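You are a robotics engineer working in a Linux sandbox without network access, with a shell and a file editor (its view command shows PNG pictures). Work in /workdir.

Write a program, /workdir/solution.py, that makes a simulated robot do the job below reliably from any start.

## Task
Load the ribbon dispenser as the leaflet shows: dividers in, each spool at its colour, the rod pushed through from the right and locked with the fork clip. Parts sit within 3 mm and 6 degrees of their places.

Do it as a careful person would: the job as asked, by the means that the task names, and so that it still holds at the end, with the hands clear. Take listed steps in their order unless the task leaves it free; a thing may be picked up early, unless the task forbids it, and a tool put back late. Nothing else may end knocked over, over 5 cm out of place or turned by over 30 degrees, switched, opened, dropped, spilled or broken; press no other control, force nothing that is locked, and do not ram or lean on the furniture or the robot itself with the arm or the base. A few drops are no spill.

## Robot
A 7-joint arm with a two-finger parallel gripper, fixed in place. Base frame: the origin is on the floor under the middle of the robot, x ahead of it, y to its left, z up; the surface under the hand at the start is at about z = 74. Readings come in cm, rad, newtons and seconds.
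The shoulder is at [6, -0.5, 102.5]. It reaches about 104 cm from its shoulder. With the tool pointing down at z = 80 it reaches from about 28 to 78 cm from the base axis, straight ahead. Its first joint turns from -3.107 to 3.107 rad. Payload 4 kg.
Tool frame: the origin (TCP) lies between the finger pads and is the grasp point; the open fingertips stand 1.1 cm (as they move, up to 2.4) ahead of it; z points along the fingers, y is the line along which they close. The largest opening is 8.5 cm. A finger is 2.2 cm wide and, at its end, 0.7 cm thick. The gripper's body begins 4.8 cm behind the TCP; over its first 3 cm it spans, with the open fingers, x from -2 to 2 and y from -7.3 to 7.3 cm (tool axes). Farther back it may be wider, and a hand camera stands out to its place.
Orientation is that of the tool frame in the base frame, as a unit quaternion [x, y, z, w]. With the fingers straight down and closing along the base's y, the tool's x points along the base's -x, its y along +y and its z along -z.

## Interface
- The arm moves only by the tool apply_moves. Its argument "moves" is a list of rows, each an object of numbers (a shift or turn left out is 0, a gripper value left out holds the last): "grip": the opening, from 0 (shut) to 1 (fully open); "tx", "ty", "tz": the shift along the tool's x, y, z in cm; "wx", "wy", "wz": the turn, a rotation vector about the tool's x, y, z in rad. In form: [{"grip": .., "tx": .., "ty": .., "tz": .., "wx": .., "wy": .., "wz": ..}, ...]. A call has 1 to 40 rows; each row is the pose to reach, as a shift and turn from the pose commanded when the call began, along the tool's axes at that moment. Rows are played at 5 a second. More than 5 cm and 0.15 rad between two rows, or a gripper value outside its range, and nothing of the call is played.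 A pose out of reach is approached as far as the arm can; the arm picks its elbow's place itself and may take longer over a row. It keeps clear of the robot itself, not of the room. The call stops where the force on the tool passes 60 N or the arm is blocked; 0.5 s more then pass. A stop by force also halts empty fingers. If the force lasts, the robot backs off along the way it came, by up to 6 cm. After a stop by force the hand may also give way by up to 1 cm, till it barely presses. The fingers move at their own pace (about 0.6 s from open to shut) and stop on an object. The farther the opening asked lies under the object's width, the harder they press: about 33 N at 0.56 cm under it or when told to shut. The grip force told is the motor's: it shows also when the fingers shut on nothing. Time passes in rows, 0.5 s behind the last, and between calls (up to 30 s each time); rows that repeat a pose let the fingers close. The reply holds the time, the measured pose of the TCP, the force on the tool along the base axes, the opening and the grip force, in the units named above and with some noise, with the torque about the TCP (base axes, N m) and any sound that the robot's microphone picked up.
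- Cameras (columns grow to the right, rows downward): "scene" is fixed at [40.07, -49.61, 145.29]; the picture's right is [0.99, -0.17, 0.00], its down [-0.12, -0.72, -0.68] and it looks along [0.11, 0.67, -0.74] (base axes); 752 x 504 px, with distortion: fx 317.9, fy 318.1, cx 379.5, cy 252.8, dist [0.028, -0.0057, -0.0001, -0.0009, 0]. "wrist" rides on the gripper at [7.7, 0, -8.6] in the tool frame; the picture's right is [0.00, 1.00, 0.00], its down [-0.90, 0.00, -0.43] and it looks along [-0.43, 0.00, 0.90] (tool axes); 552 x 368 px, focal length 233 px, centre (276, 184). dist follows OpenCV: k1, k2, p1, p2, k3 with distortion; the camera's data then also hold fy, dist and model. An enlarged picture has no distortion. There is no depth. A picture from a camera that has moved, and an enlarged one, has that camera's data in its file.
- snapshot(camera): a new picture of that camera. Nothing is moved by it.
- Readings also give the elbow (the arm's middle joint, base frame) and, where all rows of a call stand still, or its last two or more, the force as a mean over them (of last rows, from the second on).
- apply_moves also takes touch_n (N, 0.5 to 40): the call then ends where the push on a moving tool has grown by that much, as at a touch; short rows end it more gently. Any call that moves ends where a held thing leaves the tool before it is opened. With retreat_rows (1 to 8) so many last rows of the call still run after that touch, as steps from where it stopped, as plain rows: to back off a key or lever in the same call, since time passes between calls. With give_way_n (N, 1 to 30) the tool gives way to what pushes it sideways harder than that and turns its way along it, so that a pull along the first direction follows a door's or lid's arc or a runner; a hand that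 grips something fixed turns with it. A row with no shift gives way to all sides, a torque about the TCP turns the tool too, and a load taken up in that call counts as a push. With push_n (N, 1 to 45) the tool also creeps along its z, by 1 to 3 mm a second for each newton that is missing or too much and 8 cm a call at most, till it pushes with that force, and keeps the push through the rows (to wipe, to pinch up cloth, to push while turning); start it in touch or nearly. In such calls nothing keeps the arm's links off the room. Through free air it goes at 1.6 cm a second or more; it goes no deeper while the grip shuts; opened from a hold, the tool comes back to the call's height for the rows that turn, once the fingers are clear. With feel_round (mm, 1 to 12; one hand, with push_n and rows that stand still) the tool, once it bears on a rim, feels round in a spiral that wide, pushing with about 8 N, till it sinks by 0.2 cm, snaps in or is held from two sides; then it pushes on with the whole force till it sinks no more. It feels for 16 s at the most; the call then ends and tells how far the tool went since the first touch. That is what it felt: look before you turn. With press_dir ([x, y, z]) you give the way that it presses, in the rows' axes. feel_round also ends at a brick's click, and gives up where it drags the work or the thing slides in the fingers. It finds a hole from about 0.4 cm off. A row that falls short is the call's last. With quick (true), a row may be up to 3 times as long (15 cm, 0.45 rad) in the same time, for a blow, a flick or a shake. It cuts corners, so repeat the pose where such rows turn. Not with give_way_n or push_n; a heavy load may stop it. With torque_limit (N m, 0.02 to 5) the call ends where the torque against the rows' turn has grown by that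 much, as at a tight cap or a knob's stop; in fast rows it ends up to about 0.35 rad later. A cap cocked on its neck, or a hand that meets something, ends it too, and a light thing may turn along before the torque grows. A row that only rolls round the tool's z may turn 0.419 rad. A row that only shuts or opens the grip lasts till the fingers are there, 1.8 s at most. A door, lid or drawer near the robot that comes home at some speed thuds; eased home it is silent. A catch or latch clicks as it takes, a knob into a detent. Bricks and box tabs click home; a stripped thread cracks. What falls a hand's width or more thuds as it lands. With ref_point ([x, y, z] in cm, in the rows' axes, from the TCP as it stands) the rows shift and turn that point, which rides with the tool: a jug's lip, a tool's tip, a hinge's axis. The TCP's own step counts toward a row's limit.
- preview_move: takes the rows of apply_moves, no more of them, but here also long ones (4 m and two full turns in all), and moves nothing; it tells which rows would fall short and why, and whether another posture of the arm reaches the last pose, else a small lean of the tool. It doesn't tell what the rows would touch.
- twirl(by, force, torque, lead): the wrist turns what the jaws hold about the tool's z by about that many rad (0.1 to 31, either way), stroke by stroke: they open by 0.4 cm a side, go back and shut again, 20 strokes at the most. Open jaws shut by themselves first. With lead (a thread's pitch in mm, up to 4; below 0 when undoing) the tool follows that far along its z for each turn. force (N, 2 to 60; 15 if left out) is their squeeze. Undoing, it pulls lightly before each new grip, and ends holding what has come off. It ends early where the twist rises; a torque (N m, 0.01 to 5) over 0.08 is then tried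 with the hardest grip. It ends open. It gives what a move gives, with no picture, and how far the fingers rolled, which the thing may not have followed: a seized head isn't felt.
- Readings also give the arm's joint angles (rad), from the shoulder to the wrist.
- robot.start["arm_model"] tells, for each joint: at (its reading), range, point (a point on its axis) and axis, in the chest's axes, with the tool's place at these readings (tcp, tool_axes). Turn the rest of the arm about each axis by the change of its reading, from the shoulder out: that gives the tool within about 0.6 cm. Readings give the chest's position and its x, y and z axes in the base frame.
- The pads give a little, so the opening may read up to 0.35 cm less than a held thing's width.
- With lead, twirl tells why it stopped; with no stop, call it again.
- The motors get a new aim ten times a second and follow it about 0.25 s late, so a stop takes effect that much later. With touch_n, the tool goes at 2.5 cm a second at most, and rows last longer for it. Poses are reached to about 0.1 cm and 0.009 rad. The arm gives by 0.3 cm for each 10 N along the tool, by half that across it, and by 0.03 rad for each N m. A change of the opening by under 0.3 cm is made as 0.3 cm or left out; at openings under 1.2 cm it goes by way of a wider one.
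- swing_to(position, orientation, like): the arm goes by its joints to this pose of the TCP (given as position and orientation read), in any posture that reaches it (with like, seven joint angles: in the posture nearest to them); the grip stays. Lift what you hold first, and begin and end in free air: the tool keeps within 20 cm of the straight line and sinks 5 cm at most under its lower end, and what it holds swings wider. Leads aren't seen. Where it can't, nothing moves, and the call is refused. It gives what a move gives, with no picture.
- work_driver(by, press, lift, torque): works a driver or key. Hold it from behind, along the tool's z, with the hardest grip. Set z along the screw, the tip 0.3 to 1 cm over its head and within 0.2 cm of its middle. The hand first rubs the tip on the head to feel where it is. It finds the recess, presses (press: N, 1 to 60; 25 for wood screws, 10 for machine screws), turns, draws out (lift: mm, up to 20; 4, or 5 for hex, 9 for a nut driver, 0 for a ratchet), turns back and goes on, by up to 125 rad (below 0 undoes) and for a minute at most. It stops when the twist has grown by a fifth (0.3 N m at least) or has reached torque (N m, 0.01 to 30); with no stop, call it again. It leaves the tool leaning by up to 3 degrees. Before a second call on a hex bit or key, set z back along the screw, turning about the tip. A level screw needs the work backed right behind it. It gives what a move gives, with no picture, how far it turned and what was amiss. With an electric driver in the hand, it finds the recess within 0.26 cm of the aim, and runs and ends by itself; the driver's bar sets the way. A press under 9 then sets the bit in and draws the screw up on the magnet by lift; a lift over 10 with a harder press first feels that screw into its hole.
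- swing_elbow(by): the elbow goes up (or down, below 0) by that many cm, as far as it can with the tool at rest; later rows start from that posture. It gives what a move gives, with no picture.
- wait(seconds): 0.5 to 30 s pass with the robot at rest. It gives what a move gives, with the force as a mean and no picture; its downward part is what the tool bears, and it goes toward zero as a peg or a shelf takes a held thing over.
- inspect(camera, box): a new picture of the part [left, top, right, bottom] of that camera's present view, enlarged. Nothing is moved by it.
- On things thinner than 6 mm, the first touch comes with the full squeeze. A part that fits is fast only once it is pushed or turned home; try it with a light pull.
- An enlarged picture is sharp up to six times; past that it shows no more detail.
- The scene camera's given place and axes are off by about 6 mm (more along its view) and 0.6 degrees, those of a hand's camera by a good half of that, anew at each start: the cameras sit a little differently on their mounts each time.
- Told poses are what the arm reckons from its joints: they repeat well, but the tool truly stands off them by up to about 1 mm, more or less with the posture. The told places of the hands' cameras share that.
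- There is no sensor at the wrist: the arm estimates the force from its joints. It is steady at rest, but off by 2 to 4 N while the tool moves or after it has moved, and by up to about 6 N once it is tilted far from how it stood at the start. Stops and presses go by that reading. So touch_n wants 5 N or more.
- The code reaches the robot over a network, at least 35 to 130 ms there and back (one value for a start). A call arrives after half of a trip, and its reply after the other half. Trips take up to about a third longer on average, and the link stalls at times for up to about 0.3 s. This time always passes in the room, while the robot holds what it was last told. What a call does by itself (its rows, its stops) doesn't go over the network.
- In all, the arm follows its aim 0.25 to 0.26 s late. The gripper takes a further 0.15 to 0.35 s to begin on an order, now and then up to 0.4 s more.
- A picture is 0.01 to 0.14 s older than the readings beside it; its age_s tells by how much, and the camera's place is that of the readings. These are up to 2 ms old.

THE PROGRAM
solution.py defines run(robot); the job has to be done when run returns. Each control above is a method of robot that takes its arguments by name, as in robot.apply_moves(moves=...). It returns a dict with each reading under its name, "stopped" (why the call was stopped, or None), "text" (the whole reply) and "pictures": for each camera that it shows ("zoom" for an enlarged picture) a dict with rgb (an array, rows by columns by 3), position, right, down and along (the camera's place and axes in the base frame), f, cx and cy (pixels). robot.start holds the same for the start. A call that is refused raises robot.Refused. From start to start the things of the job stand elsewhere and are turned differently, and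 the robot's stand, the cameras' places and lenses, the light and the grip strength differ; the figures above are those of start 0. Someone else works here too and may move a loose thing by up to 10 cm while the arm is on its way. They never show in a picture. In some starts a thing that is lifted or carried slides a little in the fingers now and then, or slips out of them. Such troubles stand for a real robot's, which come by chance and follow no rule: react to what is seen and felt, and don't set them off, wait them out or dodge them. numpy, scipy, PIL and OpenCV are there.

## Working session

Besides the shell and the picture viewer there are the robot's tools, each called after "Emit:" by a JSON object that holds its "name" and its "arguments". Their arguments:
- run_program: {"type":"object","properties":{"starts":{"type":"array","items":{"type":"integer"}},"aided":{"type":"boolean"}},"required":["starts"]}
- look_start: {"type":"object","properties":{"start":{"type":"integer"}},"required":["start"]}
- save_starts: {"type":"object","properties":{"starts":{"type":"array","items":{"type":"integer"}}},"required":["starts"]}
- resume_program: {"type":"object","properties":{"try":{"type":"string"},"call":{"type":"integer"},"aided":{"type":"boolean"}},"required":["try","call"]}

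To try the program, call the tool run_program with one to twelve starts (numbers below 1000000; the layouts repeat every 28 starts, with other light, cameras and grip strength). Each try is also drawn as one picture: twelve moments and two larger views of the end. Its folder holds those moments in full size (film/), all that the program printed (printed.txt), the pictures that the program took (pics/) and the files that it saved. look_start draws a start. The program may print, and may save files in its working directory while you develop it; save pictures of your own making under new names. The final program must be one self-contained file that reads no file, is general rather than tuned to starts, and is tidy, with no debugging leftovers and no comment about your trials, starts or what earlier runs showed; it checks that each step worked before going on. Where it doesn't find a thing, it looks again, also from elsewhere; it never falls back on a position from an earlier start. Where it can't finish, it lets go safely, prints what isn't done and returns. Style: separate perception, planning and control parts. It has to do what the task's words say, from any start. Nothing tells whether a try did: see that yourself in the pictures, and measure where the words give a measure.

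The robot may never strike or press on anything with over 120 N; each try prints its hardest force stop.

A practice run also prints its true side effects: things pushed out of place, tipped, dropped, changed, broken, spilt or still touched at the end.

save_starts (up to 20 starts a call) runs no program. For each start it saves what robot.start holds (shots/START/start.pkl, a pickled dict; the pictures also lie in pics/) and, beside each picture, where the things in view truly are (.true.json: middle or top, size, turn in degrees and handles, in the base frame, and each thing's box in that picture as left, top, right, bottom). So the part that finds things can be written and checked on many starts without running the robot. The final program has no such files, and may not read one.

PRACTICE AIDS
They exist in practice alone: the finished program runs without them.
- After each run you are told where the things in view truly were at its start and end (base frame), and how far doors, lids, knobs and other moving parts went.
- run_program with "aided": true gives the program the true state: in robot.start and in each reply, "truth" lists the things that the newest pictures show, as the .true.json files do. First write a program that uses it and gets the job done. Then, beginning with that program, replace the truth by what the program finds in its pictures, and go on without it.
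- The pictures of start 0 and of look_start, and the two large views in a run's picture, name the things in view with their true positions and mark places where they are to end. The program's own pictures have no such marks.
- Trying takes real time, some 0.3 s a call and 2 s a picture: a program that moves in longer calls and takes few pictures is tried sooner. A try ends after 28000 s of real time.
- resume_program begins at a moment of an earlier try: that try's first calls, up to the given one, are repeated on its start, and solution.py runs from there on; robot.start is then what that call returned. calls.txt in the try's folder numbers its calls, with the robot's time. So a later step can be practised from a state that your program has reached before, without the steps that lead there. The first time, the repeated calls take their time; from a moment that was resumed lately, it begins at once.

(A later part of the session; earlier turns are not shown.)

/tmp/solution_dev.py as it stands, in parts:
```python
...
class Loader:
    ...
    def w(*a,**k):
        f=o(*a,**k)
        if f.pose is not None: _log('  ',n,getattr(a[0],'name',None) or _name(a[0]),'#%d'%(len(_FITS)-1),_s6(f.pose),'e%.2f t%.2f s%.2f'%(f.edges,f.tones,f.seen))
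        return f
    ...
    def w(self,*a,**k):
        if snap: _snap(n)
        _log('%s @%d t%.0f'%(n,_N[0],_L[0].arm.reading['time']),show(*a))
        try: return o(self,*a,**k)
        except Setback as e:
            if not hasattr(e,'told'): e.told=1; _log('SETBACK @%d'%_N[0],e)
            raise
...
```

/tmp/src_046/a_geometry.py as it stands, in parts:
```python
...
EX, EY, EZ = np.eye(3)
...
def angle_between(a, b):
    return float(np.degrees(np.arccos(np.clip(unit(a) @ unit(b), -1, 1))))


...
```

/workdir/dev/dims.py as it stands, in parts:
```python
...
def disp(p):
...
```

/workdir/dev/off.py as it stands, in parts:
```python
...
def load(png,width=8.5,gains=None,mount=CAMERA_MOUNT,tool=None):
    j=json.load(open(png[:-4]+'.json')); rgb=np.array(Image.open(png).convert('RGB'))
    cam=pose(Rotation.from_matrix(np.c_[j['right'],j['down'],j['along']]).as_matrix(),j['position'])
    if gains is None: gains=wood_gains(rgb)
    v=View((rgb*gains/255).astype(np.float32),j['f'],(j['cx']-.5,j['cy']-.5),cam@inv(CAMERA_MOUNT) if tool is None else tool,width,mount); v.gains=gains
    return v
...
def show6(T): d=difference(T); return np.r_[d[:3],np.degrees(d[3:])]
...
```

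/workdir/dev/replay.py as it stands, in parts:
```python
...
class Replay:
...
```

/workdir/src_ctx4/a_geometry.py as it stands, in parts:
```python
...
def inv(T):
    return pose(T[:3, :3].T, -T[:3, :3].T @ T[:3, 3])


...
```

Emit:
{"name": "run_program", "arguments": {"starts": [550,551,552,553,554,555,556,557,558,559,560,561]}}

```text
start 550: the program ran to its end; ended at 562 s after 320 calls; force stops 0; side effects: none; picture: runs/047_start550/film.png
truly, at the start (base frame, cm): white ribbon dispenser middle [59.2, 23.1, 76.9], turned -89.0 degrees; red ribbon spool middle [42.3, 23.7, 77.1], turned -178.0 degrees; yellow ribbon spool middle [41.8, 39.9, 77.1], turned -178.0 degrees; green ribbon spool middle [42.5, 18.3, 77.1], turned -178.0 degrees; blue ribbon spool middle [41.9, 34.5, 77.1], turned -178.0 degrees; pink ribbon spool middle [42.1, 29.1, 77.1], turned -178.0 degrees; black divider middle [72.4, 25.8, 77.3], turned -90.0 degrees; black divider middle [72.4, 21.3, 77.3], turned -90.0 degrees; black divider middle [72.4, 16.8, 77.3], turned -90.0 degrees; black divider middle [72.4, 12.3, 77.3], turned -90.0 degrees; orange fork clip middle [55.4, 41.8, 74.5], turned 58.0 degrees; spindle rod middle [52.4, 0.8, 76.5], turned 36.0 degrees; spool rest middle [42.1, 29.1, 74.6], turned -88.0 degrees
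truly, at the end (base frame, cm): white ribbon dispenser middle [59.2, 23.1, 76.9], turned -89.0 degrees; red ribbon spool middle [59.1, 28.7, 78.0], turned -179.0 degrees; yellow ribbon spool middle [59.2, 25.9, 78.0], turned 1.0 degrees; green ribbon spool middle [59.2, 23.0, 78.0], turned 1.0 degrees; blue ribbon spool middle [59.2, 20.2, 78.0], turned 1.0 degrees; pink ribbon spool middle [59.2, 17.2, 78.0], turned -179.0 degrees; black divider middle [59.3, 18.6, 78.2], turned -89.0 degrees; black divider middle [59.2, 27.2, 78.2], turned -89.0 degrees; black divider middle [59.3, 21.5, 78.2], turned -89.0 degrees; black divider middle [59.2, 24.3, 78.2], turned -89.0 degrees; orange fork clip middle [59.1, 30.9, 78.7], turned 91.0 degrees; spindle rod middle [59.3, 22.6, 78.0], turned -179.0 degrees; divider rest middle [72.4, 21.3, 74.9], turned -90.0 degrees; leaflet middle [89.1, 21.7, 87.3], turned -90.0 degrees; spool rest middle [42.1, 29.1, 74.6], turned -88.0 degrees; rod rest middle [51.8, 1.7, 75.4], turned -54.0 degrees
Looking again: the divider is not in its seat.
The dispenser is loaded and locked.

start 551: the program ran to its end; ended at 444 s after 277 calls; force stops 0; side effects: none; picture: runs/047_start551/film.png
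truly, at the start (base frame, cm): white ribbon dispenser middle [61.8, 3.7, 76.9], turned -96.0 degrees; red ribbon spool middle [42.5, 3.4, 77.1], turned 166.0 degrees; yellow ribbon spool middle [46.3, 19.1, 77.1], turned 166.0 degrees; green ribbon spool middle [41.2, -1.8, 77.1], turned 166.0 degrees; blue ribbon spool middle [45.0, 13.9, 77.1], turned 166.0 degrees; pink ribbon spool middle [43.7, 8.6, 77.1], turned 166.0 degrees; black divider middle [73.6, 7.5, 77.3], turned -90.0 degrees; black divider middle [73.6, 3.0, 77.3], turned -90.0 degrees; black divider middle [73.6, -1.5, 77.3], turned -90.0 degrees; black divider middle [73.6, -6.0, 77.3], turned -90.0 degrees; orange fork clip middle [68.0, 20.3, 74.5], turned 170.0 degrees; spindle rod middle [58.8, -21.1, 76.5], turned 14.0 degrees; spool rest middle [43.7, 8.6, 74.6], turned -104.0 degrees; pink sweet roll middle [49.8, 62.0, 77.8], turned -90.0 degrees; blue sweet roll middle [40.8, 62.0, 77.8], turned -90.0 degrees; divider rest middle [73.6, 3.0, 74.9], turned -90.0 degrees
truly, at the end (base frame, cm): white ribbon dispenser middle [61.8, 3.7, 76.9], turned -96.0 degrees; red ribbon spool middle [62.3, 9.0, 78.0], turned 174.0 degrees; yellow ribbon spool middle [62.1, 6.3, 78.0], turned -6.0 degrees; green ribbon spool middle [61.8, 3.5, 78.0], turned 174.0 degrees; blue ribbon spool middle [61.5, 0.6, 78.0], turned 174.0 degrees; pink ribbon spool middle [61.2, -2.3, 78.0], turned 174.0 degrees; black divider middle [62.2, 7.7, 78.2], turned -96.0 degrees; black divider middle [61.9, 4.9, 78.2], turned -96.0 degrees; black divider middle [61.4, -0.8, 78.2], turned -96.0 degrees; black divider middle [61.7, 2.0, 78.2], turned -96.0 degrees; orange fork clip middle [62.6, 11.4, 78.7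], turned 84.0 degrees; spindle rod middle [61.8, 3.2, 78.0], turned 174.0 degrees; divider rest middle [73.6, 3.0, 74.9], turned -90.0 degrees; leaflet middle [88.2, -2.0, 87.3], turned -90.0 degrees; spool rest middle [43.7, 8.6, 74.6], turned -104.0 degrees; rod rest middle [58.6, -20.0, 75.4], turned -76.0 degrees
The dispenser is loaded and locked.

start 552: the program ran to its end; ended at 598 s after 337 calls; force stops 0; side effects: none; picture: runs/047_start552/film.png
truly, at the start (base frame, cm): white ribbon dispenser middle [64.4, -8.9, 76.9], turned -89.0 degrees; red ribbon spool middle [51.8, -7.2, 77.1], turned -164.0 degrees; yellow ribbon spool middle [47.4, 8.4, 77.1], turned -164.0 degrees; green ribbon spool middle [53.2, -12.4, 77.1], turned -164.0 degrees; blue ribbon spool middle [48.9, 3.2, 77.1], turned -164.0 degrees; pink ribbon spool middle [50.3, -2.0, 77.1], turned -164.0 degrees; black divider middle [76.0, -5.0, 77.3], turned -92.0 degrees; black divider middle [75.8, -9.5, 77.3], turned -92.0 degrees; black divider middle [75.6, -14.0, 77.3], turned -92.0 degrees; black divider middle [75.5, -18.5, 77.3], turned -92.0 degrees; orange fork clip middle [72.8, 4.3, 74.7], turned -104.0 degrees; spindle rod middle [63.9, -31.8, 76.5], turned -35.0 degrees; rod rest middle [64.5, -30.9, 75.4], turned -125.0 degrees; spool rest middle [50.3, -2.0, 74.6], turned -74.0 degrees; white shelf bar middle [54.8, -58.8, 74.8], turned -90.0 degrees
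truly, at the end (base frame, cm): white ribbon dispenser middle [64.4, -8.9, 76.9], turned -89.0 degrees; red ribbon spool middle [64.3, -3.5, 78.0], turned -179.0 degrees; yellow ribbon spool middle [64.4, -6.2, 78.0], turned 0.0 degrees; green ribbon spool middle [64.3, -9.0, 78.0], turned 1.0 degrees; blue ribbon spool middle [64.4, -12.0, 78.0], turned 0.0 degrees; pink ribbon spool middle [64.4, -14.7, 78.0], turned -179.0 degrees; black divider middle [64.4, -7.7, 78.2], turned -89.0 degrees; black divider middle [64.4, -13.4, 78.2], turned -89.0 degrees; black divider middle [64.3, -10.5, 78.2], turned -89.0 degrees; black divider middle [64.3, -4.9, 78.2], turned -90.0 degrees; orange fork clip middle [64.3, -1.2, 78.7], turned -89.0 degrees; spindle rod middle [64.4, -9.3, 78.0], turned 1.0 degrees; divider rest middle [75.8, -9.5, 74.9], turned -92.0 degrees; spool rest middle [50.3, -2.0, 74.6], turned -74.0 degrees; leaflet middle [93.2, -12.0, 87.3], turned -90.0 degrees; rod rest middle [64.5, -30.9, 75.4], turned -125.0 degrees
Looking again: the rod was not found.
The dispenser is loaded and locked.

start 553: the program ran to its end; ended at 483 s after 278 calls; force stops 0; side effects: none; picture: runs/047_start553/film.png
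truly, at the start (base frame, cm): white ribbon dispenser middle [61.6, -6.4, 76.9], turned 102.0 degrees; red ribbon spool middle [44.7, -5.2, 77.1], turned -178.0 degrees; yellow ribbon spool middle [44.2, 11.0, 77.1], turned -178.0 degrees; green ribbon spool middle [44.9, -10.6, 77.1], turned -178.0 degrees; blue ribbon spool middle [44.4, 5.6, 77.1], turned -178.0 degrees; pink ribbon spool middle [44.6, 0.2, 77.1], turned -178.0 degrees; black divider middle [73.6, 2.5, 77.3], turned -90.0 degrees; black divider middle [73.6, -2.0, 77.3], turned -90.0 degrees; black divider middle [73.6, -6.5, 77.3], turned -90.0 degrees; black divider middle [73.6, -11.0, 77.3], turned -90.0 degrees; orange fork clip middle [64.1, 9.0, 74.5], turned 153.0 degrees; spindle rod middle [54.7, -30.0, 76.5], turned -9.0 degrees; rod rest middle [54.9, -28.9, 75.4], turned -99.0 degrees; white shelf bar middle [49.8, -53.8, 74.8], turned -90.0 degrees; white shelf bar middle [57.3, -53.8, 74.8], turned -90.0 degrees
truly, at the end (base frame, cm): white ribbon dispenser middle [61.6, -6.4, 76.9], turned 102.0 degrees; red ribbon spool middle [62.7, -11.7, 78.0], turned 12.0 degrees; yellow ribbon spool middle [62.1, -8.8, 78.0], turned 12.0 degrees; green ribbon spool middle [61.5, -6.2, 78.0], turned 12.0 degrees; blue ribbon spool middle [60.9, -3.3, 78.0], turned -168.0 degrees; pink ribbon spool middle [60.3, -0.6, 78.0], turned -168.0 degrees; black divider middle [61.3, -4.7, 78.2], turned -78.0 degrees; black divider middle [61.8, -7.5, 78.2], turned -78.0 degrees; black divider middle [62.4, -10.3, 78.2], turned -78.0 degrees; black divider middle [60.7, -1.9, 78.2], turned -78.0 degrees; orange fork clip middle [63.2, -14.0, 78.7], turned -78.0 degrees; spindle rod middle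 [61.5, -5.9, 78.0], turned -168.0 degrees; divider rest middle [73.6, -2.0, 74.9], turned -90.0 degrees; leaflet middle [88.2, -7.0, 87.3], turned -90.0 degrees; spool rest middle [44.6, 0.2, 74.6], turned -88.0 degrees; rod rest middle [54.9, -28.9, 75.4], turned -99.0 degrees
The dispenser is loaded and locked.

start 554: the program ran to its end; ended at 486 s after 297 calls; force stops 0; side effects: none; picture: runs/047_start554/film.png
truly, at the start (base frame, cm): white ribbon dispenser middle [62.4, -17.3, 76.9], turned -98.0 degrees; red ribbon spool middle [43.3, -8.6, 77.1], turned 155.0 degrees; yellow ribbon spool middle [50.1, 6.1, 77.1], turned 155.0 degrees; green ribbon spool middle [41.0, -13.5, 77.1], turned 155.0 degrees; blue ribbon spool middle [47.8, 1.2, 77.1], turned 155.0 degrees; pink ribbon spool middle [45.6, -3.7, 77.1], turned 155.0 degrees; black divider middle [73.6, -7.5, 77.3], turned -90.0 degrees; black divider middle [73.6, -12.0, 77.3], turned -90.0 degrees; black divider middle [73.6, -16.5, 77.3], turned -90.0 degrees; black divider middle [73.6, -21.0, 77.3], turned -90.0 degrees; orange fork clip middle [63.0, 3.2, 74.5], turned 156.0 degrees; spindle rod middle [60.2, -39.6, 76.5], turned 27.0 degrees; pink sweet roll middle [49.8, 47.0, 77.8], turned -90.0 degrees; blue sweet roll middle [40.8, 47.0, 77.8], turned -90.0 degrees; green sweet roll middle [49.8, 53.0, 77.8], turned -90.0 degrees; yellow sweet roll middle [40.8, 53.0, 77.8], turned -90.0 degrees
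truly, at the end (base frame, cm): white ribbon dispenser middle [62.4, -17.3, 76.9], turned -99.0 degrees; red ribbon spool middle [63.2, -11.9, 78.0], turned 172.0 degrees; yellow ribbon spool middle [62.8, -14.7, 78.0], turned 171.0 degrees; green ribbon spool middle [62.4, -17.6, 78.0], turned 171.0 degrees; blue ribbon spool middle [61.9, -20.4, 78.0], turned -9.0 degrees; pink ribbon spool middle [61.5, -23.3, 78.0], turned -9.0 degrees; black divider middle [62.2, -19.0, 78.2], turned -99.0 degrees; black divider middle [62.6, -16.2, 78.2], turned -98.0 degrees; black divider middle [61.8, -21.8, 78.2], turned -98.0 degrees; black divider middle [63.0, -13.3, 78.2], turned -99.0 degrees; orange fork clip middle [63.5, -9.6, 78.7], turned 81.0 degrees; spindle rod middle [62.3, -17.8, 78.0], turned -9.0 degrees; divider rest middle [73.6, -12.0, 74.9], turned -90.0 degrees; leaflet middle [88.2, -17.0, 87.3], turned -90.0 degrees; spool rest middle [45.6, -3.7, 74.6], turned -115.0 degrees; rod rest middle [59.7, -38.6, 75.4], turned -63.0 degrees
The dispenser is loaded and locked.

start 555: the program ran to its end; ended at 529 s after 300 calls; force stops 0; side effects: none; picture: runs/047_start555/film.png
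truly, at the start (base frame, cm): white ribbon dispenser middle [62.9, 16.7, 76.9], turned -85.0 degrees; red ribbon spool middle [44.3, 22.8, 77.1], turned 154.0 degrees; yellow ribbon spool middle [51.4, 37.4, 77.1], turned 154.0 degrees; green ribbon spool middle [41.9, 18.0, 77.1], turned 154.0 degrees; blue ribbon spool middle [49.0, 32.5, 77.1], turned 154.0 degrees; pink ribbon spool middle [46.7, 27.7, 77.1], turned 154.0 degrees; black divider middle [73.6, 22.5, 77.3], turned -90.0 degrees; black divider middle [73.6, 18.0, 77.3], turned -90.0 degrees; black divider middle [73.6, 13.5, 77.3], turned -90.0 degrees; black divider middle [73.6, 9.0, 77.3], turned -90.0 degrees; orange fork clip middle [63.1, 35.5, 74.5], turned -27.0 degrees; spindle rod middle [47.6, 1.8, 76.5], turned 12.0 degrees; rod rest middle [47.4, 2.9, 75.4], turned -78.0 degrees; white shelf bar middle [49.8, -33.8, 74.8], turned -90.0 degrees; white shelf bar middle [57.3, -33.8, 74.8], turned -90.0 degrees; pink header card middle [73.1, -33.8, 81.3], turned -90.0 degrees
truly, at the end (base frame, cm): white ribbon dispenser middle [62.9, 16.7, 76.9], turned -85.0 degrees; red ribbon spool middle [62.5, 22.2, 78.0], turned 5.0 degrees; yellow ribbon spool middle [62.7, 19.3, 78.0], turned 5.0 degrees; green ribbon spool middle [62.9, 16.5, 78.0], turned 5.0 degrees; blue ribbon spool middle [63.2, 13.7, 78.0], turned 5.0 degrees; pink ribbon spool middle [63.5, 10.7, 78.0], turned 5.0 degrees; black divider middle [63.1, 15.0, 78.2], turned -84.0 degrees; black divider middle [62.6, 20.7, 78.2], turned -85.0 degrees; black divider middle [62.9, 17.9, 78.2], turned -85.0 degrees; black divider middle [63.4, 12.2, 78.2], turned -85.0 degrees; orange fork clip middle [62.3, 24.4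, 78.7], turned 95.0 degrees; spindle rod middle [63.0, 16.2, 78.0], turned 5.0 degrees; divider rest middle [73.6, 18.0, 74.9], turned -90.0 degrees; leaflet middle [88.7, 10.9, 87.3], turned -91.0 degrees; spool rest middle [46.7, 27.7, 74.6], turned -116.0 degrees; rod rest middle [47.4, 2.9, 75.4], turned -79.0 degrees
The dispenser is loaded and locked.

start 556: the program ran to its end; ended at 511 s after 295 calls; force stops 0; side effects: none; picture: runs/047_start556/film.png
truly, at the start (base frame, cm): white ribbon dispenser middle [61.4, -2.4, 76.9], turned -98.0 degrees; red ribbon spool middle [45.7, 0.9, 77.1], turned -170.0 degrees; yellow ribbon spool middle [42.9, 16.8, 77.1], turned -170.0 degrees; green ribbon spool middle [46.7, -4.5, 77.1], turned -170.0 degrees; blue ribbon spool middle [43.8, 11.5, 77.1], turned -170.0 degrees; pink ribbon spool middle [44.8, 6.2, 77.1], turned -170.0 degrees; black divider middle [73.6, 2.5, 77.3], turned -90.0 degrees; black divider middle [73.6, -2.0, 77.3], turned -90.0 degrees; black divider middle [73.6, -6.5, 77.3], turned -90.0 degrees; black divider middle [73.6, -11.0, 77.3], turned -90.0 degrees; orange fork clip middle [64.3, 17.0, 74.5], turned 7.0 degrees; spindle rod middle [59.8, -33.0, 76.5], turned -23.0 degrees; spool rest middle [44.8, 6.2, 74.6], turned -80.0 degrees; divider rest middle [73.6, -2.0, 74.9], turned -90.0 degrees; rod rest middle [60.3, -32.0, 75.4], turned -113.0 degrees; leaflet middle [88.2, -7.0, 87.3], turned -90.0 degrees
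truly, at the end (base frame, cm): white ribbon dispenser middle [61.4, -2.4, 76.9], turned -98.0 degrees; red ribbon spool middle [62.0, 3.1, 78.0], turned -8.0 degrees; yellow ribbon spool middle [61.6, 0.3, 78.0], turned -9.0 degrees; green ribbon spool middle [61.2, -2.5, 78.0], turned -8.0 degrees; blue ribbon spool middle [60.9, -5.3, 78.0], turned -8.0 degrees; pink ribbon spool middle [60.5, -8.3, 78.0], turned 172.0 degrees; black divider middle [61.9, 1.6, 78.2], turned -98.0 degrees; black divider middle [61.5, -1.2, 78.2], turned -98.0 degrees; black divider middle [60.7, -6.9, 78.2], turned -98.0 degrees; black divider middle [61.1, -4.1, 78.2], turned -98.0 degrees; orange fork clip middle [62.5, 5.3, 78.7], turned 82.0 degrees; spindle rod middle [61.3, -2.9, 78.0], turned -8.0 degrees; spool rest middle [44.8, 6.2, 74.6], turned -80.0 degrees; divider rest middle [73.6, -2.0, 74.9], turned -90.0 degrees; leaflet middle [88.2, -7.0, 87.3], turned -90.0 degrees; rod rest middle [60.3, -32.0, 75.4], turned -113.0 degrees
The dispenser is loaded and locked.

start 557: the program ran to its end; ended at 493 s after 277 calls; force stops 0; side effects: none; picture: runs/047_start557/film.png
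truly, at the start (base frame, cm): white ribbon dispenser middle [59.5, 12.8, 76.9], turned 93.0 degrees; red ribbon spool middle [43.6, 16.4, 77.1], turned 162.0 degrees; yellow ribbon spool middle [48.6, 31.9, 77.1], turned 162.0 degrees; green ribbon spool middle [42.0, 11.3, 77.1], turned 162.0 degrees; blue ribbon spool middle [46.9, 26.7, 77.1], turned 162.0 degrees; pink ribbon spool middle [45.3, 21.6, 77.1], turned 162.0 degrees; black divider middle [70.7, 18.9, 77.3], turned -88.0 degrees; black divider middle [70.9, 14.4, 77.3], turned -88.0 degrees; black divider middle [71.1, 9.9, 77.3], turned -88.0 degrees; black divider middle [71.3, 5.4, 77.3], turned -88.0 degrees; orange fork clip middle [69.1, 36.0, 74.5], turned -102.0 degrees; spindle rod middle [49.8, -9.3, 76.5], turned 7.0 degrees; spool rest middle [45.3, 21.6, 74.6], turned -108.0 degrees
truly, at the end (base frame, cm): white ribbon dispenser middle [59.5, 12.8, 76.9], turned 93.0 degrees; red ribbon spool middle [59.9, 7.3, 78.0], turned -177.0 degrees; yellow ribbon spool middle [59.7, 10.1, 78.0], turned -177.0 degrees; green ribbon spool middle [59.5, 13.0, 78.0], turned 3.0 degrees; blue ribbon spool middle [59.4, 15.9, 78.0], turned 3.0 degrees; pink ribbon spool middle [59.2, 18.8, 78.0], turned 3.0 degrees; black divider middle [59.3, 17.3, 78.2], turned -87.0 degrees; black divider middle [59.6, 11.6, 78.2], turned -87.0 degrees; black divider middle [59.8, 8.8, 78.2], turned -87.0 degrees; black divider middle [59.5, 14.4, 78.2], turned -87.0 degrees; orange fork clip middle [59.9, 5.0, 78.7], turned -87.0 degrees; spindle rod middle [59.5, 13.2, 78.0], turned -177.0 degrees; spool rest middle [45.3, 21.6, 74.6], turned -108.0 degrees; divider rest middle [70.9, 14.4, 74.9], turned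 -88.0 degrees; rod rest middle [49.7, -8.2, 75.4], turned -83.0 degrees; leaflet middle [88.2, 13.0, 87.3], turned -90.0 degrees
The dispenser is loaded and locked.

start 558: the program ran to its end; ended at 458 s after 277 calls; force stops 0; side effects: none; picture: runs/047_start558/film.png
truly, at the start (base frame, cm): white ribbon dispenser middle [62.4, 10.2, 76.9], turned -85.0 degrees; red ribbon spool middle [44.8, 7.4, 77.1], turned -173.0 degrees; yellow ribbon spool middle [42.7, 23.5, 77.1], turned -173.0 degrees; green ribbon spool middle [45.5, 2.0, 77.1], turned -173.0 degrees; blue ribbon spool middle [43.4, 18.1, 77.1], turned -173.0 degrees; pink ribbon spool middle [44.1, 12.8, 77.1], turned -173.0 degrees; black divider middle [73.6, 12.5, 77.3], turned -90.0 degrees; black divider middle [73.6, 8.0, 77.3], turned -90.0 degrees; black divider middle [73.6, 3.5, 77.3], turned -90.0 degrees; black divider middle [73.6, -1.0, 77.3], turned -90.0 degrees; orange fork clip middle [72.8, 21.6, 75.4], turned -30.0 degrees; spindle rod middle [53.1, -13.8, 76.5], turned -16.0 degrees; spool rest middle [44.1, 12.8, 74.6], turned -83.0 degrees; blue sweet roll middle [40.8, 67.0, 77.8], turned -90.0 degrees; pink sweet roll middle [49.8, 67.0, 77.8], turned -90.0 degrees; yellow sweet roll middle [40.8, 73.0, 77.8], turned -90.0 degrees
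truly, at the end (base frame, cm): white ribbon dispenser middle [62.4, 10.2, 76.9], turned -85.0 degrees; red ribbon spool middle [61.9, 15.6, 78.0], turned 5.0 degrees; yellow ribbon spool middle [62.2, 12.7, 78.0], turned -176.0 degrees; green ribbon spool middle [62.4, 10.1, 78.0], turned -175.0 degrees; blue ribbon spool middle [62.6, 7.1, 78.0], turned 4.0 degrees; pink ribbon spool middle [62.9, 4.4, 78.0], turned -175.0 degrees; black divider middle [62.3, 11.4, 78.2], turned -85.0 degrees; black divider middle [62.8, 5.7, 78.2], turned -85.0 degrees; black divider middle [62.6, 8.5, 78.2], turned -86.0 degrees; black divider middle [62.1, 14.2, 78.2], turned -85.0 degrees; orange fork clip middle [61.7, 17.8, 78.7], turned 94.0 degrees; spindle rod middle [62.4, 9.7, 78.0], turned 5.0 degrees; divider rest middle [73.6, 7.8, 74.9], turned -91.0 degrees; leaflet middle [88.6, 4.3, 87.3], turned -90.0 degrees; spool rest middle [44.1, 12.8, 74.6], turned -83.0 degrees; rod rest middle [53.4, -12.7, 75.4], turned -106.0 degrees
The dispenser is loaded and locked.

start 559: the program ran to its end; ended at 622 s after 364 calls; force stops 0; side effects: none; picture: runs/047_start559/film.png
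truly, at the start (base frame, cm): white ribbon dispenser middle [64.9, 5.2, 76.9], turned -96.0 degrees; red ribbon spool middle [51.0, 8.5, 77.1], turned -160.0 degrees; yellow ribbon spool middle [45.5, 23.8, 77.1], turned -160.0 degrees; green ribbon spool middle [52.8, 3.5, 77.1], turned -160.0 degrees; blue ribbon spool middle [47.4, 18.7, 77.1], turned -160.0 degrees; pink ribbon spool middle [49.2, 13.6, 77.1], turned -160.0 degrees; black divider middle [78.3, 9.4, 77.3], turned -93.0 degrees; black divider middle [78.0, 4.9, 77.3], turned -93.0 degrees; black divider middle [77.8, 0.4, 77.3], turned -93.0 degrees; black divider middle [77.6, -4.1, 77.3], turned -93.0 degrees; orange fork clip middle [72.7, 15.8, 74.7], turned -3.0 degrees; spindle rod middle [45.1, -12.6, 76.5], turned -18.0 degrees; spool rest middle [49.2, 13.6, 74.6], turned -70.0 degrees
truly, at the end (base frame, cm): white ribbon dispenser middle [64.9, 5.2, 76.9], turned -96.0 degrees; red ribbon spool middle [65.5, 10.6, 78.0], turned -6.0 degrees; yellow ribbon spool middle [65.1, 8.0, 78.0], turned -6.0 degrees; green ribbon spool middle [64.8, 5.1, 78.0], turned 174.0 degrees; blue ribbon spool middle [64.5, 2.3, 78.0], turned -6.0 degrees; pink ribbon spool middle [64.3, -0.8, 78.0], turned 174.0 degrees; black divider middle [64.4, 0.7, 78.2], turned -96.0 degrees; black divider middle [65.3, 9.2, 78.2], turned -96.0 degrees; black divider middle [64.7, 3.6, 78.2], turned -96.0 degrees; black divider middle [65.0, 6.4, 78.2], turned -96.0 degrees; orange fork clip middle [65.7, 12.9, 78.7], turned 84.0 degrees; spindle rod middle [64.9, 4.7, 78.0], turned 174.0 degrees; divider rest middle [78.0, 4.9, 74.9], turned -93.0 degrees; leaflet middle [93.2, 3.0, 87.3], turned -90.0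 degrees; spool rest middle [49.2, 13.6, 74.6], turned -70.0 degrees; rod rest middle [45.5, -11.5, 75.4], turned -107.0 degrees
The dispenser is loaded and locked.

start 560: the program ran to its end; ended at 459 s after 277 calls; force stops 0; side effects: none; picture: runs/047_start560/film.png
truly, at the start (base frame, cm): white ribbon dispenser middle [65.8, -8.4, 76.9], turned -86.0 degrees; red ribbon spool middle [51.3, 0.6, 77.1], turned 164.0 degrees; yellow ribbon spool middle [55.7, 16.1, 77.1], turned 164.0 degrees; green ribbon spool middle [49.9, -4.6, 77.1], turned 164.0 degrees; blue ribbon spool middle [54.3, 10.9, 77.1], turned 164.0 degrees; pink ribbon spool middle [52.8, 5.8, 77.1], turned 164.0 degrees; black divider middle [78.2, -1.5, 77.3], turned -92.0 degrees; black divider middle [78.0, -6.0, 77.3], turned -92.0 degrees; black divider middle [77.9, -10.5, 77.3], turned -92.0 degrees; black divider middle [77.8, -15.0, 77.3], turned -92.0 degrees; orange fork clip middle [64.7, 13.1, 74.5], turned -145.0 degrees; spindle rod middle [45.3, -20.0, 76.5], turned -32.0 degrees; rod rest middle [46.0, -19.1, 75.4], turned -122.0 degrees; spool rest middle [52.8, 5.8, 74.6], turned -106.0 degrees
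truly, at the end (base frame, cm): white ribbon dispenser middle [65.8, -8.3, 76.9], turned -87.0 degrees; red ribbon spool middle [65.5, -2.9, 78.0], turned -177.0 degrees; yellow ribbon spool middle [65.8, -5.7, 78.0], turned -177.0 degrees; green ribbon spool middle [65.9, -8.6, 78.0], turned -177.0 degrees; blue ribbon spool middle [66.1, -11.4, 78.0], turned -177.0 degrees; pink ribbon spool middle [66.2, -14.1, 78.0], turned 3.0 degrees; black divider middle [65.6, -4.3, 78.2], turned -86.0 degrees; black divider middle [65.8, -7.2, 78.2], turned -87.0 degrees; black divider middle [66.1, -12.8, 78.2], turned -87.0 degrees; black divider middle [65.9, -10.0, 78.2], turned -87.0 degrees; orange fork clip middle [65.4, -0.6, 78.7], turned 93.0 degrees; spindle rod middle [65.8, -8.8, 78.0], turned 3.0 degrees; spool rest middle [52.8, 5.8, 74.6], turned -106.0 degrees; divider rest middle [78.0, -6.0, 74.9], turned -92.0 degrees; rod rest middle [45.9, -19.1, 75.4], turned -122.0 degrees; leaflet middle [93.2, -7.0, 87.3], turned -90.0 degrees
The dispenser is loaded and locked.

start 561: the program ran to its end; ended at 456 s after 277 calls; force stops 0; side effects: none; picture: runs/047_start561/film.png
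truly, at the start (base frame, cm): white ribbon dispenser middle [61.6, -5.9, 76.9], turned -94.0 degrees; red ribbon spool middle [46.4, 1.4, 77.1], turned -169.0 degrees; yellow ribbon spool middle [43.2, 17.3, 77.1], turned -169.0 degrees; green ribbon spool middle [47.4, -3.9, 77.1], turned -169.0 degrees; blue ribbon spool middle [44.3, 12.0, 77.1], turned -169.0 degrees; pink ribbon spool middle [45.3, 6.7, 77.1], turned -169.0 degrees; black divider middle [73.6, 2.5, 77.3], turned -90.0 degrees; black divider middle [73.6, -2.0, 77.3], turned -90.0 degrees; black divider middle [73.6, -6.5, 77.3], turned -90.0 degrees; black divider middle [73.6, -11.0, 77.3], turned -90.0 degrees; orange fork clip middle [67.7, 13.4, 74.5], turned 175.0 degrees; spindle rod middle [44.5, -21.1, 76.5], turned -10.0 degrees; rod rest middle [44.7, -20.1, 75.4], turned -100.0 degrees; spool rest middle [45.3, 6.7, 74.6], turned -79.0 degrees; divider rest middle [73.6, -2.0, 74.9], turned -90.0 degrees; leaflet middle [88.2, -7.0, 87.3], turned -90.0 degrees
truly, at the end (base frame, cm): white ribbon dispenser middle [61.6, -5.9, 76.9], turned -94.0 degrees; red ribbon spool middle [62.0, -0.4, 78.0], turned -4.0 degrees; yellow ribbon spool middle [61.8, -3.2, 78.0], turned -4.0 degrees; green ribbon spool middle [61.7, -6.0, 78.0], turned 176.0 degrees; blue ribbon spool middle [61.5, -8.9, 78.0], turned 176.0 degrees; pink ribbon spool middle [61.3, -11.7, 78.0], turned 176.0 degrees; black divider middle [61.4, -10.4, 78.2], turned -94.0 degrees; black divider middle [61.9, -1.9, 78.2], turned -94.0 degrees; black divider middle [61.8, -4.7, 78.2], turned -94.0 degrees; black divider middle [61.6, -7.6, 78.2], turned -94.0 degrees; orange fork clip middle [62.2, 1.7, 78.7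], turned -94.0 degrees; spindle rod middle [61.6, -6.4, 78.0], turned -4.0 degrees; spool rest middle [45.3, 6.7, 74.6], turned -79.0 degrees; divider rest middle [73.6, -2.0, 74.9], turned -90.0 degrees; leaflet middle [88.2, -7.0, 87.3], turned -90.0 degrees; rod rest middle [44.7, -20.1, 75.4], turned -100.0 degrees
The dispenser is loaded and locked.
```

```bash
cd /workdir && cmp solution.py /tmp/final_c.py && cmp solution.py runs/047_start561/solution.py && echo same
python3 - <<'EOF'
import glob,os
from PIL import Image, ImageDraw
def pics(s): return sorted([f for f in glob.glob(f'/workdir/runs/047_start{s}/pics/*.png') if not os.path.basename(f).startswith('000')],key=lambda f:int(os.path.basename(f).split('_')[0]))
num=lambda f:int(os.path.basename(f).split('_')[0])
rows=[]
for s in (550,552):
    P=pics(s); w=[i for i,f in enumerate(P) if 'wrist' in f and 'wrist' in P[i-1]]
    print(s,[num(P[i]) for i in w]); i=w[1]
    rows.append(P[i-5:i+1] if s==550 else [P[1],P[11],P[12],P[i-2],P[i-1],P[i]])
P=pics(559); print([num(f) for f in P[-42:]]); rows.append(P[-36::6][:6]); rows.append(P[-33::6][:5]+P[-1:])
S=Image.new('RGB',(6*276,len(rows)*184))
for r,row in enumerate(rows):
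    for c,f in enumerate(row):
        im=Image.open(f).convert('RGB').resize((276,184)); ImageDraw.Draw(im).text((3,3),f.split('/')[-3][-3:]+' #%d'%num(f),fill=(255,0,255)); S.paste(im,(c*276,r*184))
S.save('pics/m1.png')
EOF
```

```text
same
550 [6, 141]
552 [6, 49, 279]
[249, 252, 257, 260, 261, 267, 270, 272, 274, 276, 279, 283, 287, 288, 297, 299, 301, 303, 306, 311, 318, 320, 322, 326, 330, 333, 334, 343, 346, 347, 355, 358, 359, 372, 374, 376, 380, 384, 387, 388, 397, 404]
```

View /workdir/pics/m1.png

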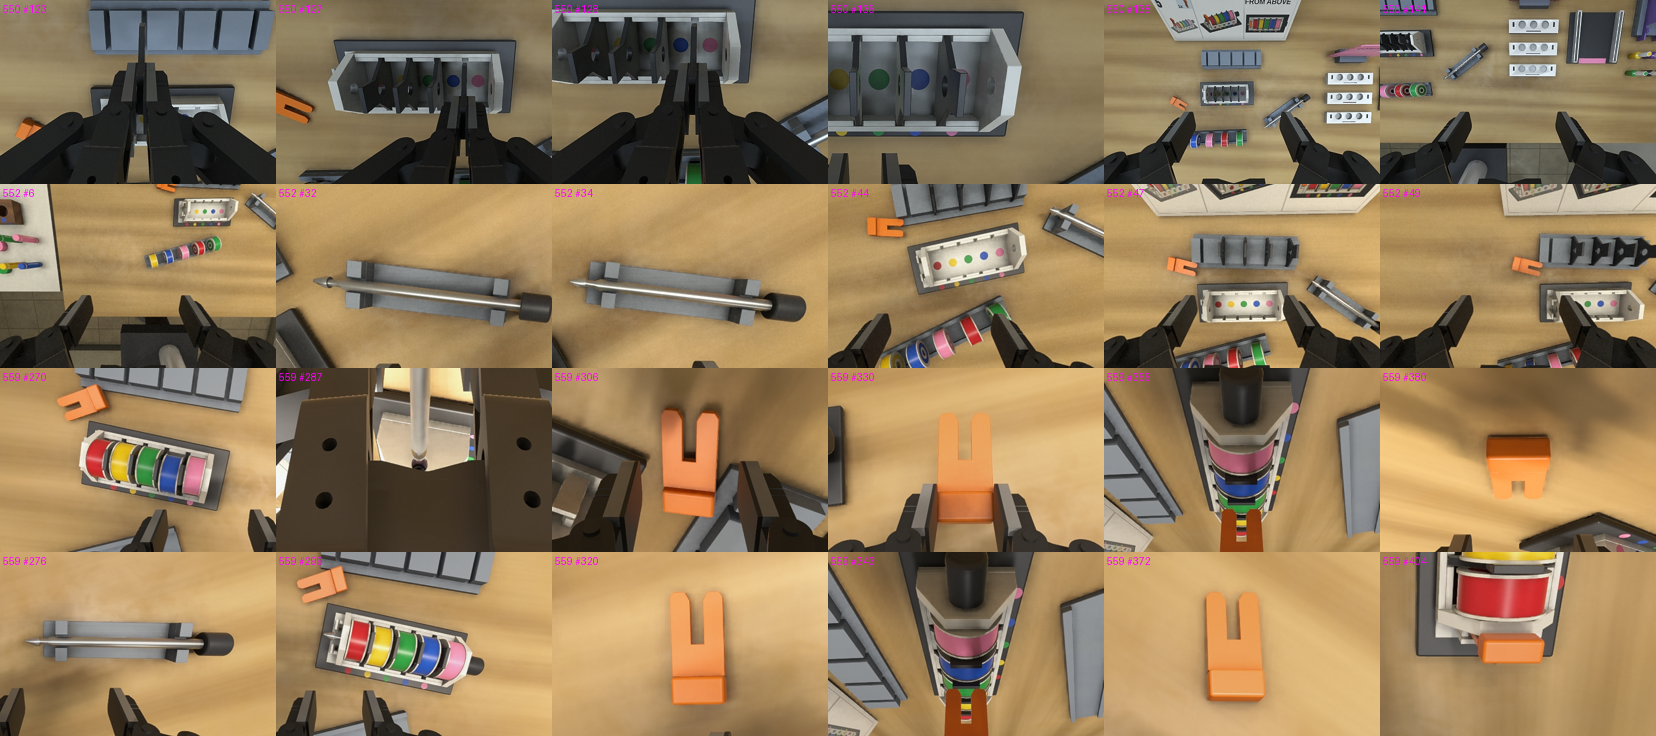

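```bash
cd /workdir && cat > /tmp/s3.py <<'EOF'
exec(open('/workdir/dev/off.py').read())
import re
for d in sorted(glob.glob('/workdir/runs/0[34]*/dev.pkl')):
    name=d.split('/')[-2]
    if name<'032': continue
    D=pickle.load(open(d,'rb')); L=open(d[:-7]+'log.txt').read().split('\n')
    for i,l in enumerate(L):
        if not re.match(r'put .*clip',l): continue
        blk=[]
        for m in L[i+1:]:
            blk.append(m)
            if re.match(r'(let_go|back_out|SETBACK)',m): break
        ff=[m for m in blk if 'measure_fixture dispenser' in m]
        if not ff or blk[-1].startswith('SETBACK'): continue
        n=int(re.search(r'fit#(\d+)',ff[0]).group(1)); disp=D['fits'][n]['pose']; tool=D['views'][D['fits'][n]['views'][-1]]['tool']
        T=inv(disp)@tool; offs=[np.array(re.search(r'off \[(.*?)\]',m).group(1).split(),float) for m in blk if 'glide' in m]
        wall=[o@disp[:3,1] for o in offs if abs(o[2])<0.4]; left=[o[2]-0.8 for o in offs if o[2]>=0.4]
        print('outside' if T[1,2]<0 else 'over   ','lean %2.0f'%angle_between(tool[:3,2],-EZ),name,'wall',np.round(wall,2),'left',np.round(left,1),blk[-1].split()[0])
EOF
python3 /tmp/s3.py | sort > /tmp/o3; grep -c "^over" /tmp/o3; grep "^over" /tmp/o3 | grep -c "wall \[\]"; grep "^over" /tmp/o3 | grep back_out; grep "^outside" /tmp/o3
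cat > /tmp/r552.py <<'EOF'
exec(open('/workdir/dev/replay.py').read())
_f=find_seated
def find_seated(part,seats,views,placed):
    f=_f(part,seats,views,placed)
    if part.kind=='rod' and len(seats)==8: print('rod',None if f.pose is None else show6(f.pose),f.edges,f.tones,f.seen)
    return f
r=Replay('047_start552'); print(r.sc.rod_rest.pose is not None and show6(r.sc.rod_rest.pose), r.sc.rod.pose)
EOF
python3 /tmp/r552.py 2>&1 | tail
```

```text
53
28
over    lean 28 046_start545 wall [] left [2.2] back_out
over    lean 30 035_start428 wall [] left [2.2] back_out
over    lean 37 035_start431 wall [] left [2.6] back_out
over    lean 37 046_start545 wall [] left [2.2] back_out
over    lean 37 046_start545 wall [] left [2.3] back_out
over    lean 38 035_start428 wall [] left [2.4] back_out
over    lean 38 037_start421 wall [] left [2.1] back_out
over    lean 38 037_start421 wall [] left [2.5] back_out
over    lean 39 035_start428 wall [] left [2.2] back_out
over    lean 39 037_start421 wall [] left [2.4] back_out
outside lean 55 032_start361 wall [0.92] left [-0.] let_go
outside lean 56 035_start375 wall [0.95] left [0.] let_go
outside lean 56 035_start421 wall [0.55] left [-0.] let_go
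outside lean 56 035_start435 wall [0.5] left [-0.1] let_go
outside lean 56 038_start421 wall [0.92] left [-0.1] let_go
outside lean 56 045_start537 wall [0.82] left [0.] let_go
outside lean 57 032_start358 wall [0.67] left [0.] let_go
outside lean 57 046_start546 wall [0.82] left [0.] let_go
outside lean 58 035_start430 wall [0.86] left [0.1] let_go
outside lean 59 043_start524 wall [-0.05] left [] let_go
outside lean 62 032_start339 wall [0.77] left [0.] let_go
outside lean 65 035_start425 wall [0.5] left [-0.] let_go
rod [ 59.37 -37.99  76.46  -1.88   0.59 -34.69] 0.6798148604841583 0.9185730575666119 0.9844176594614071
[ 63.53 -32.09  74.     0.     0.   145.18] [[  0.82   0.57   0.02  59.37]
 [ -0.57   0.82   0.03 -37.99]
 [ -0.    -0.03   1.    76.46]
 [  0.     0.     0.     1.  ]]
```

```bash
cd /workdir && cmp solution.py /tmp/final_c.py && echo identical && python3 -c "import ast;ast.parse(open('solution.py').read());print('parses')" && wc -l solution.py && grep -nE "open\(|truth|pickle|np\.load|imread|imwrite|\.save\(" solution.py | head -20; grep -nE "^import|^from|^def run" solution.py; ls
```

```text
identical
parses
2376 solution.py
8:import re
9:from collections import defaultdict
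10:from dataclasses import dataclass, replace
11:from functools import cached_property, lru_cache
12:from itertools import chain, cycle, product
14:import cv2
15:import numpy as np
16:from numpy.linalg import inv
17:from scipy import ndimage
18:from scipy.optimize import linear_sum_assignment
19:from scipy.spatial.transform import Rotation
2368:def run(robot):
all.txt
dev
mk.py
mont.py
pics
runs
shots
solution.py
src
src_ctx4
start0
```

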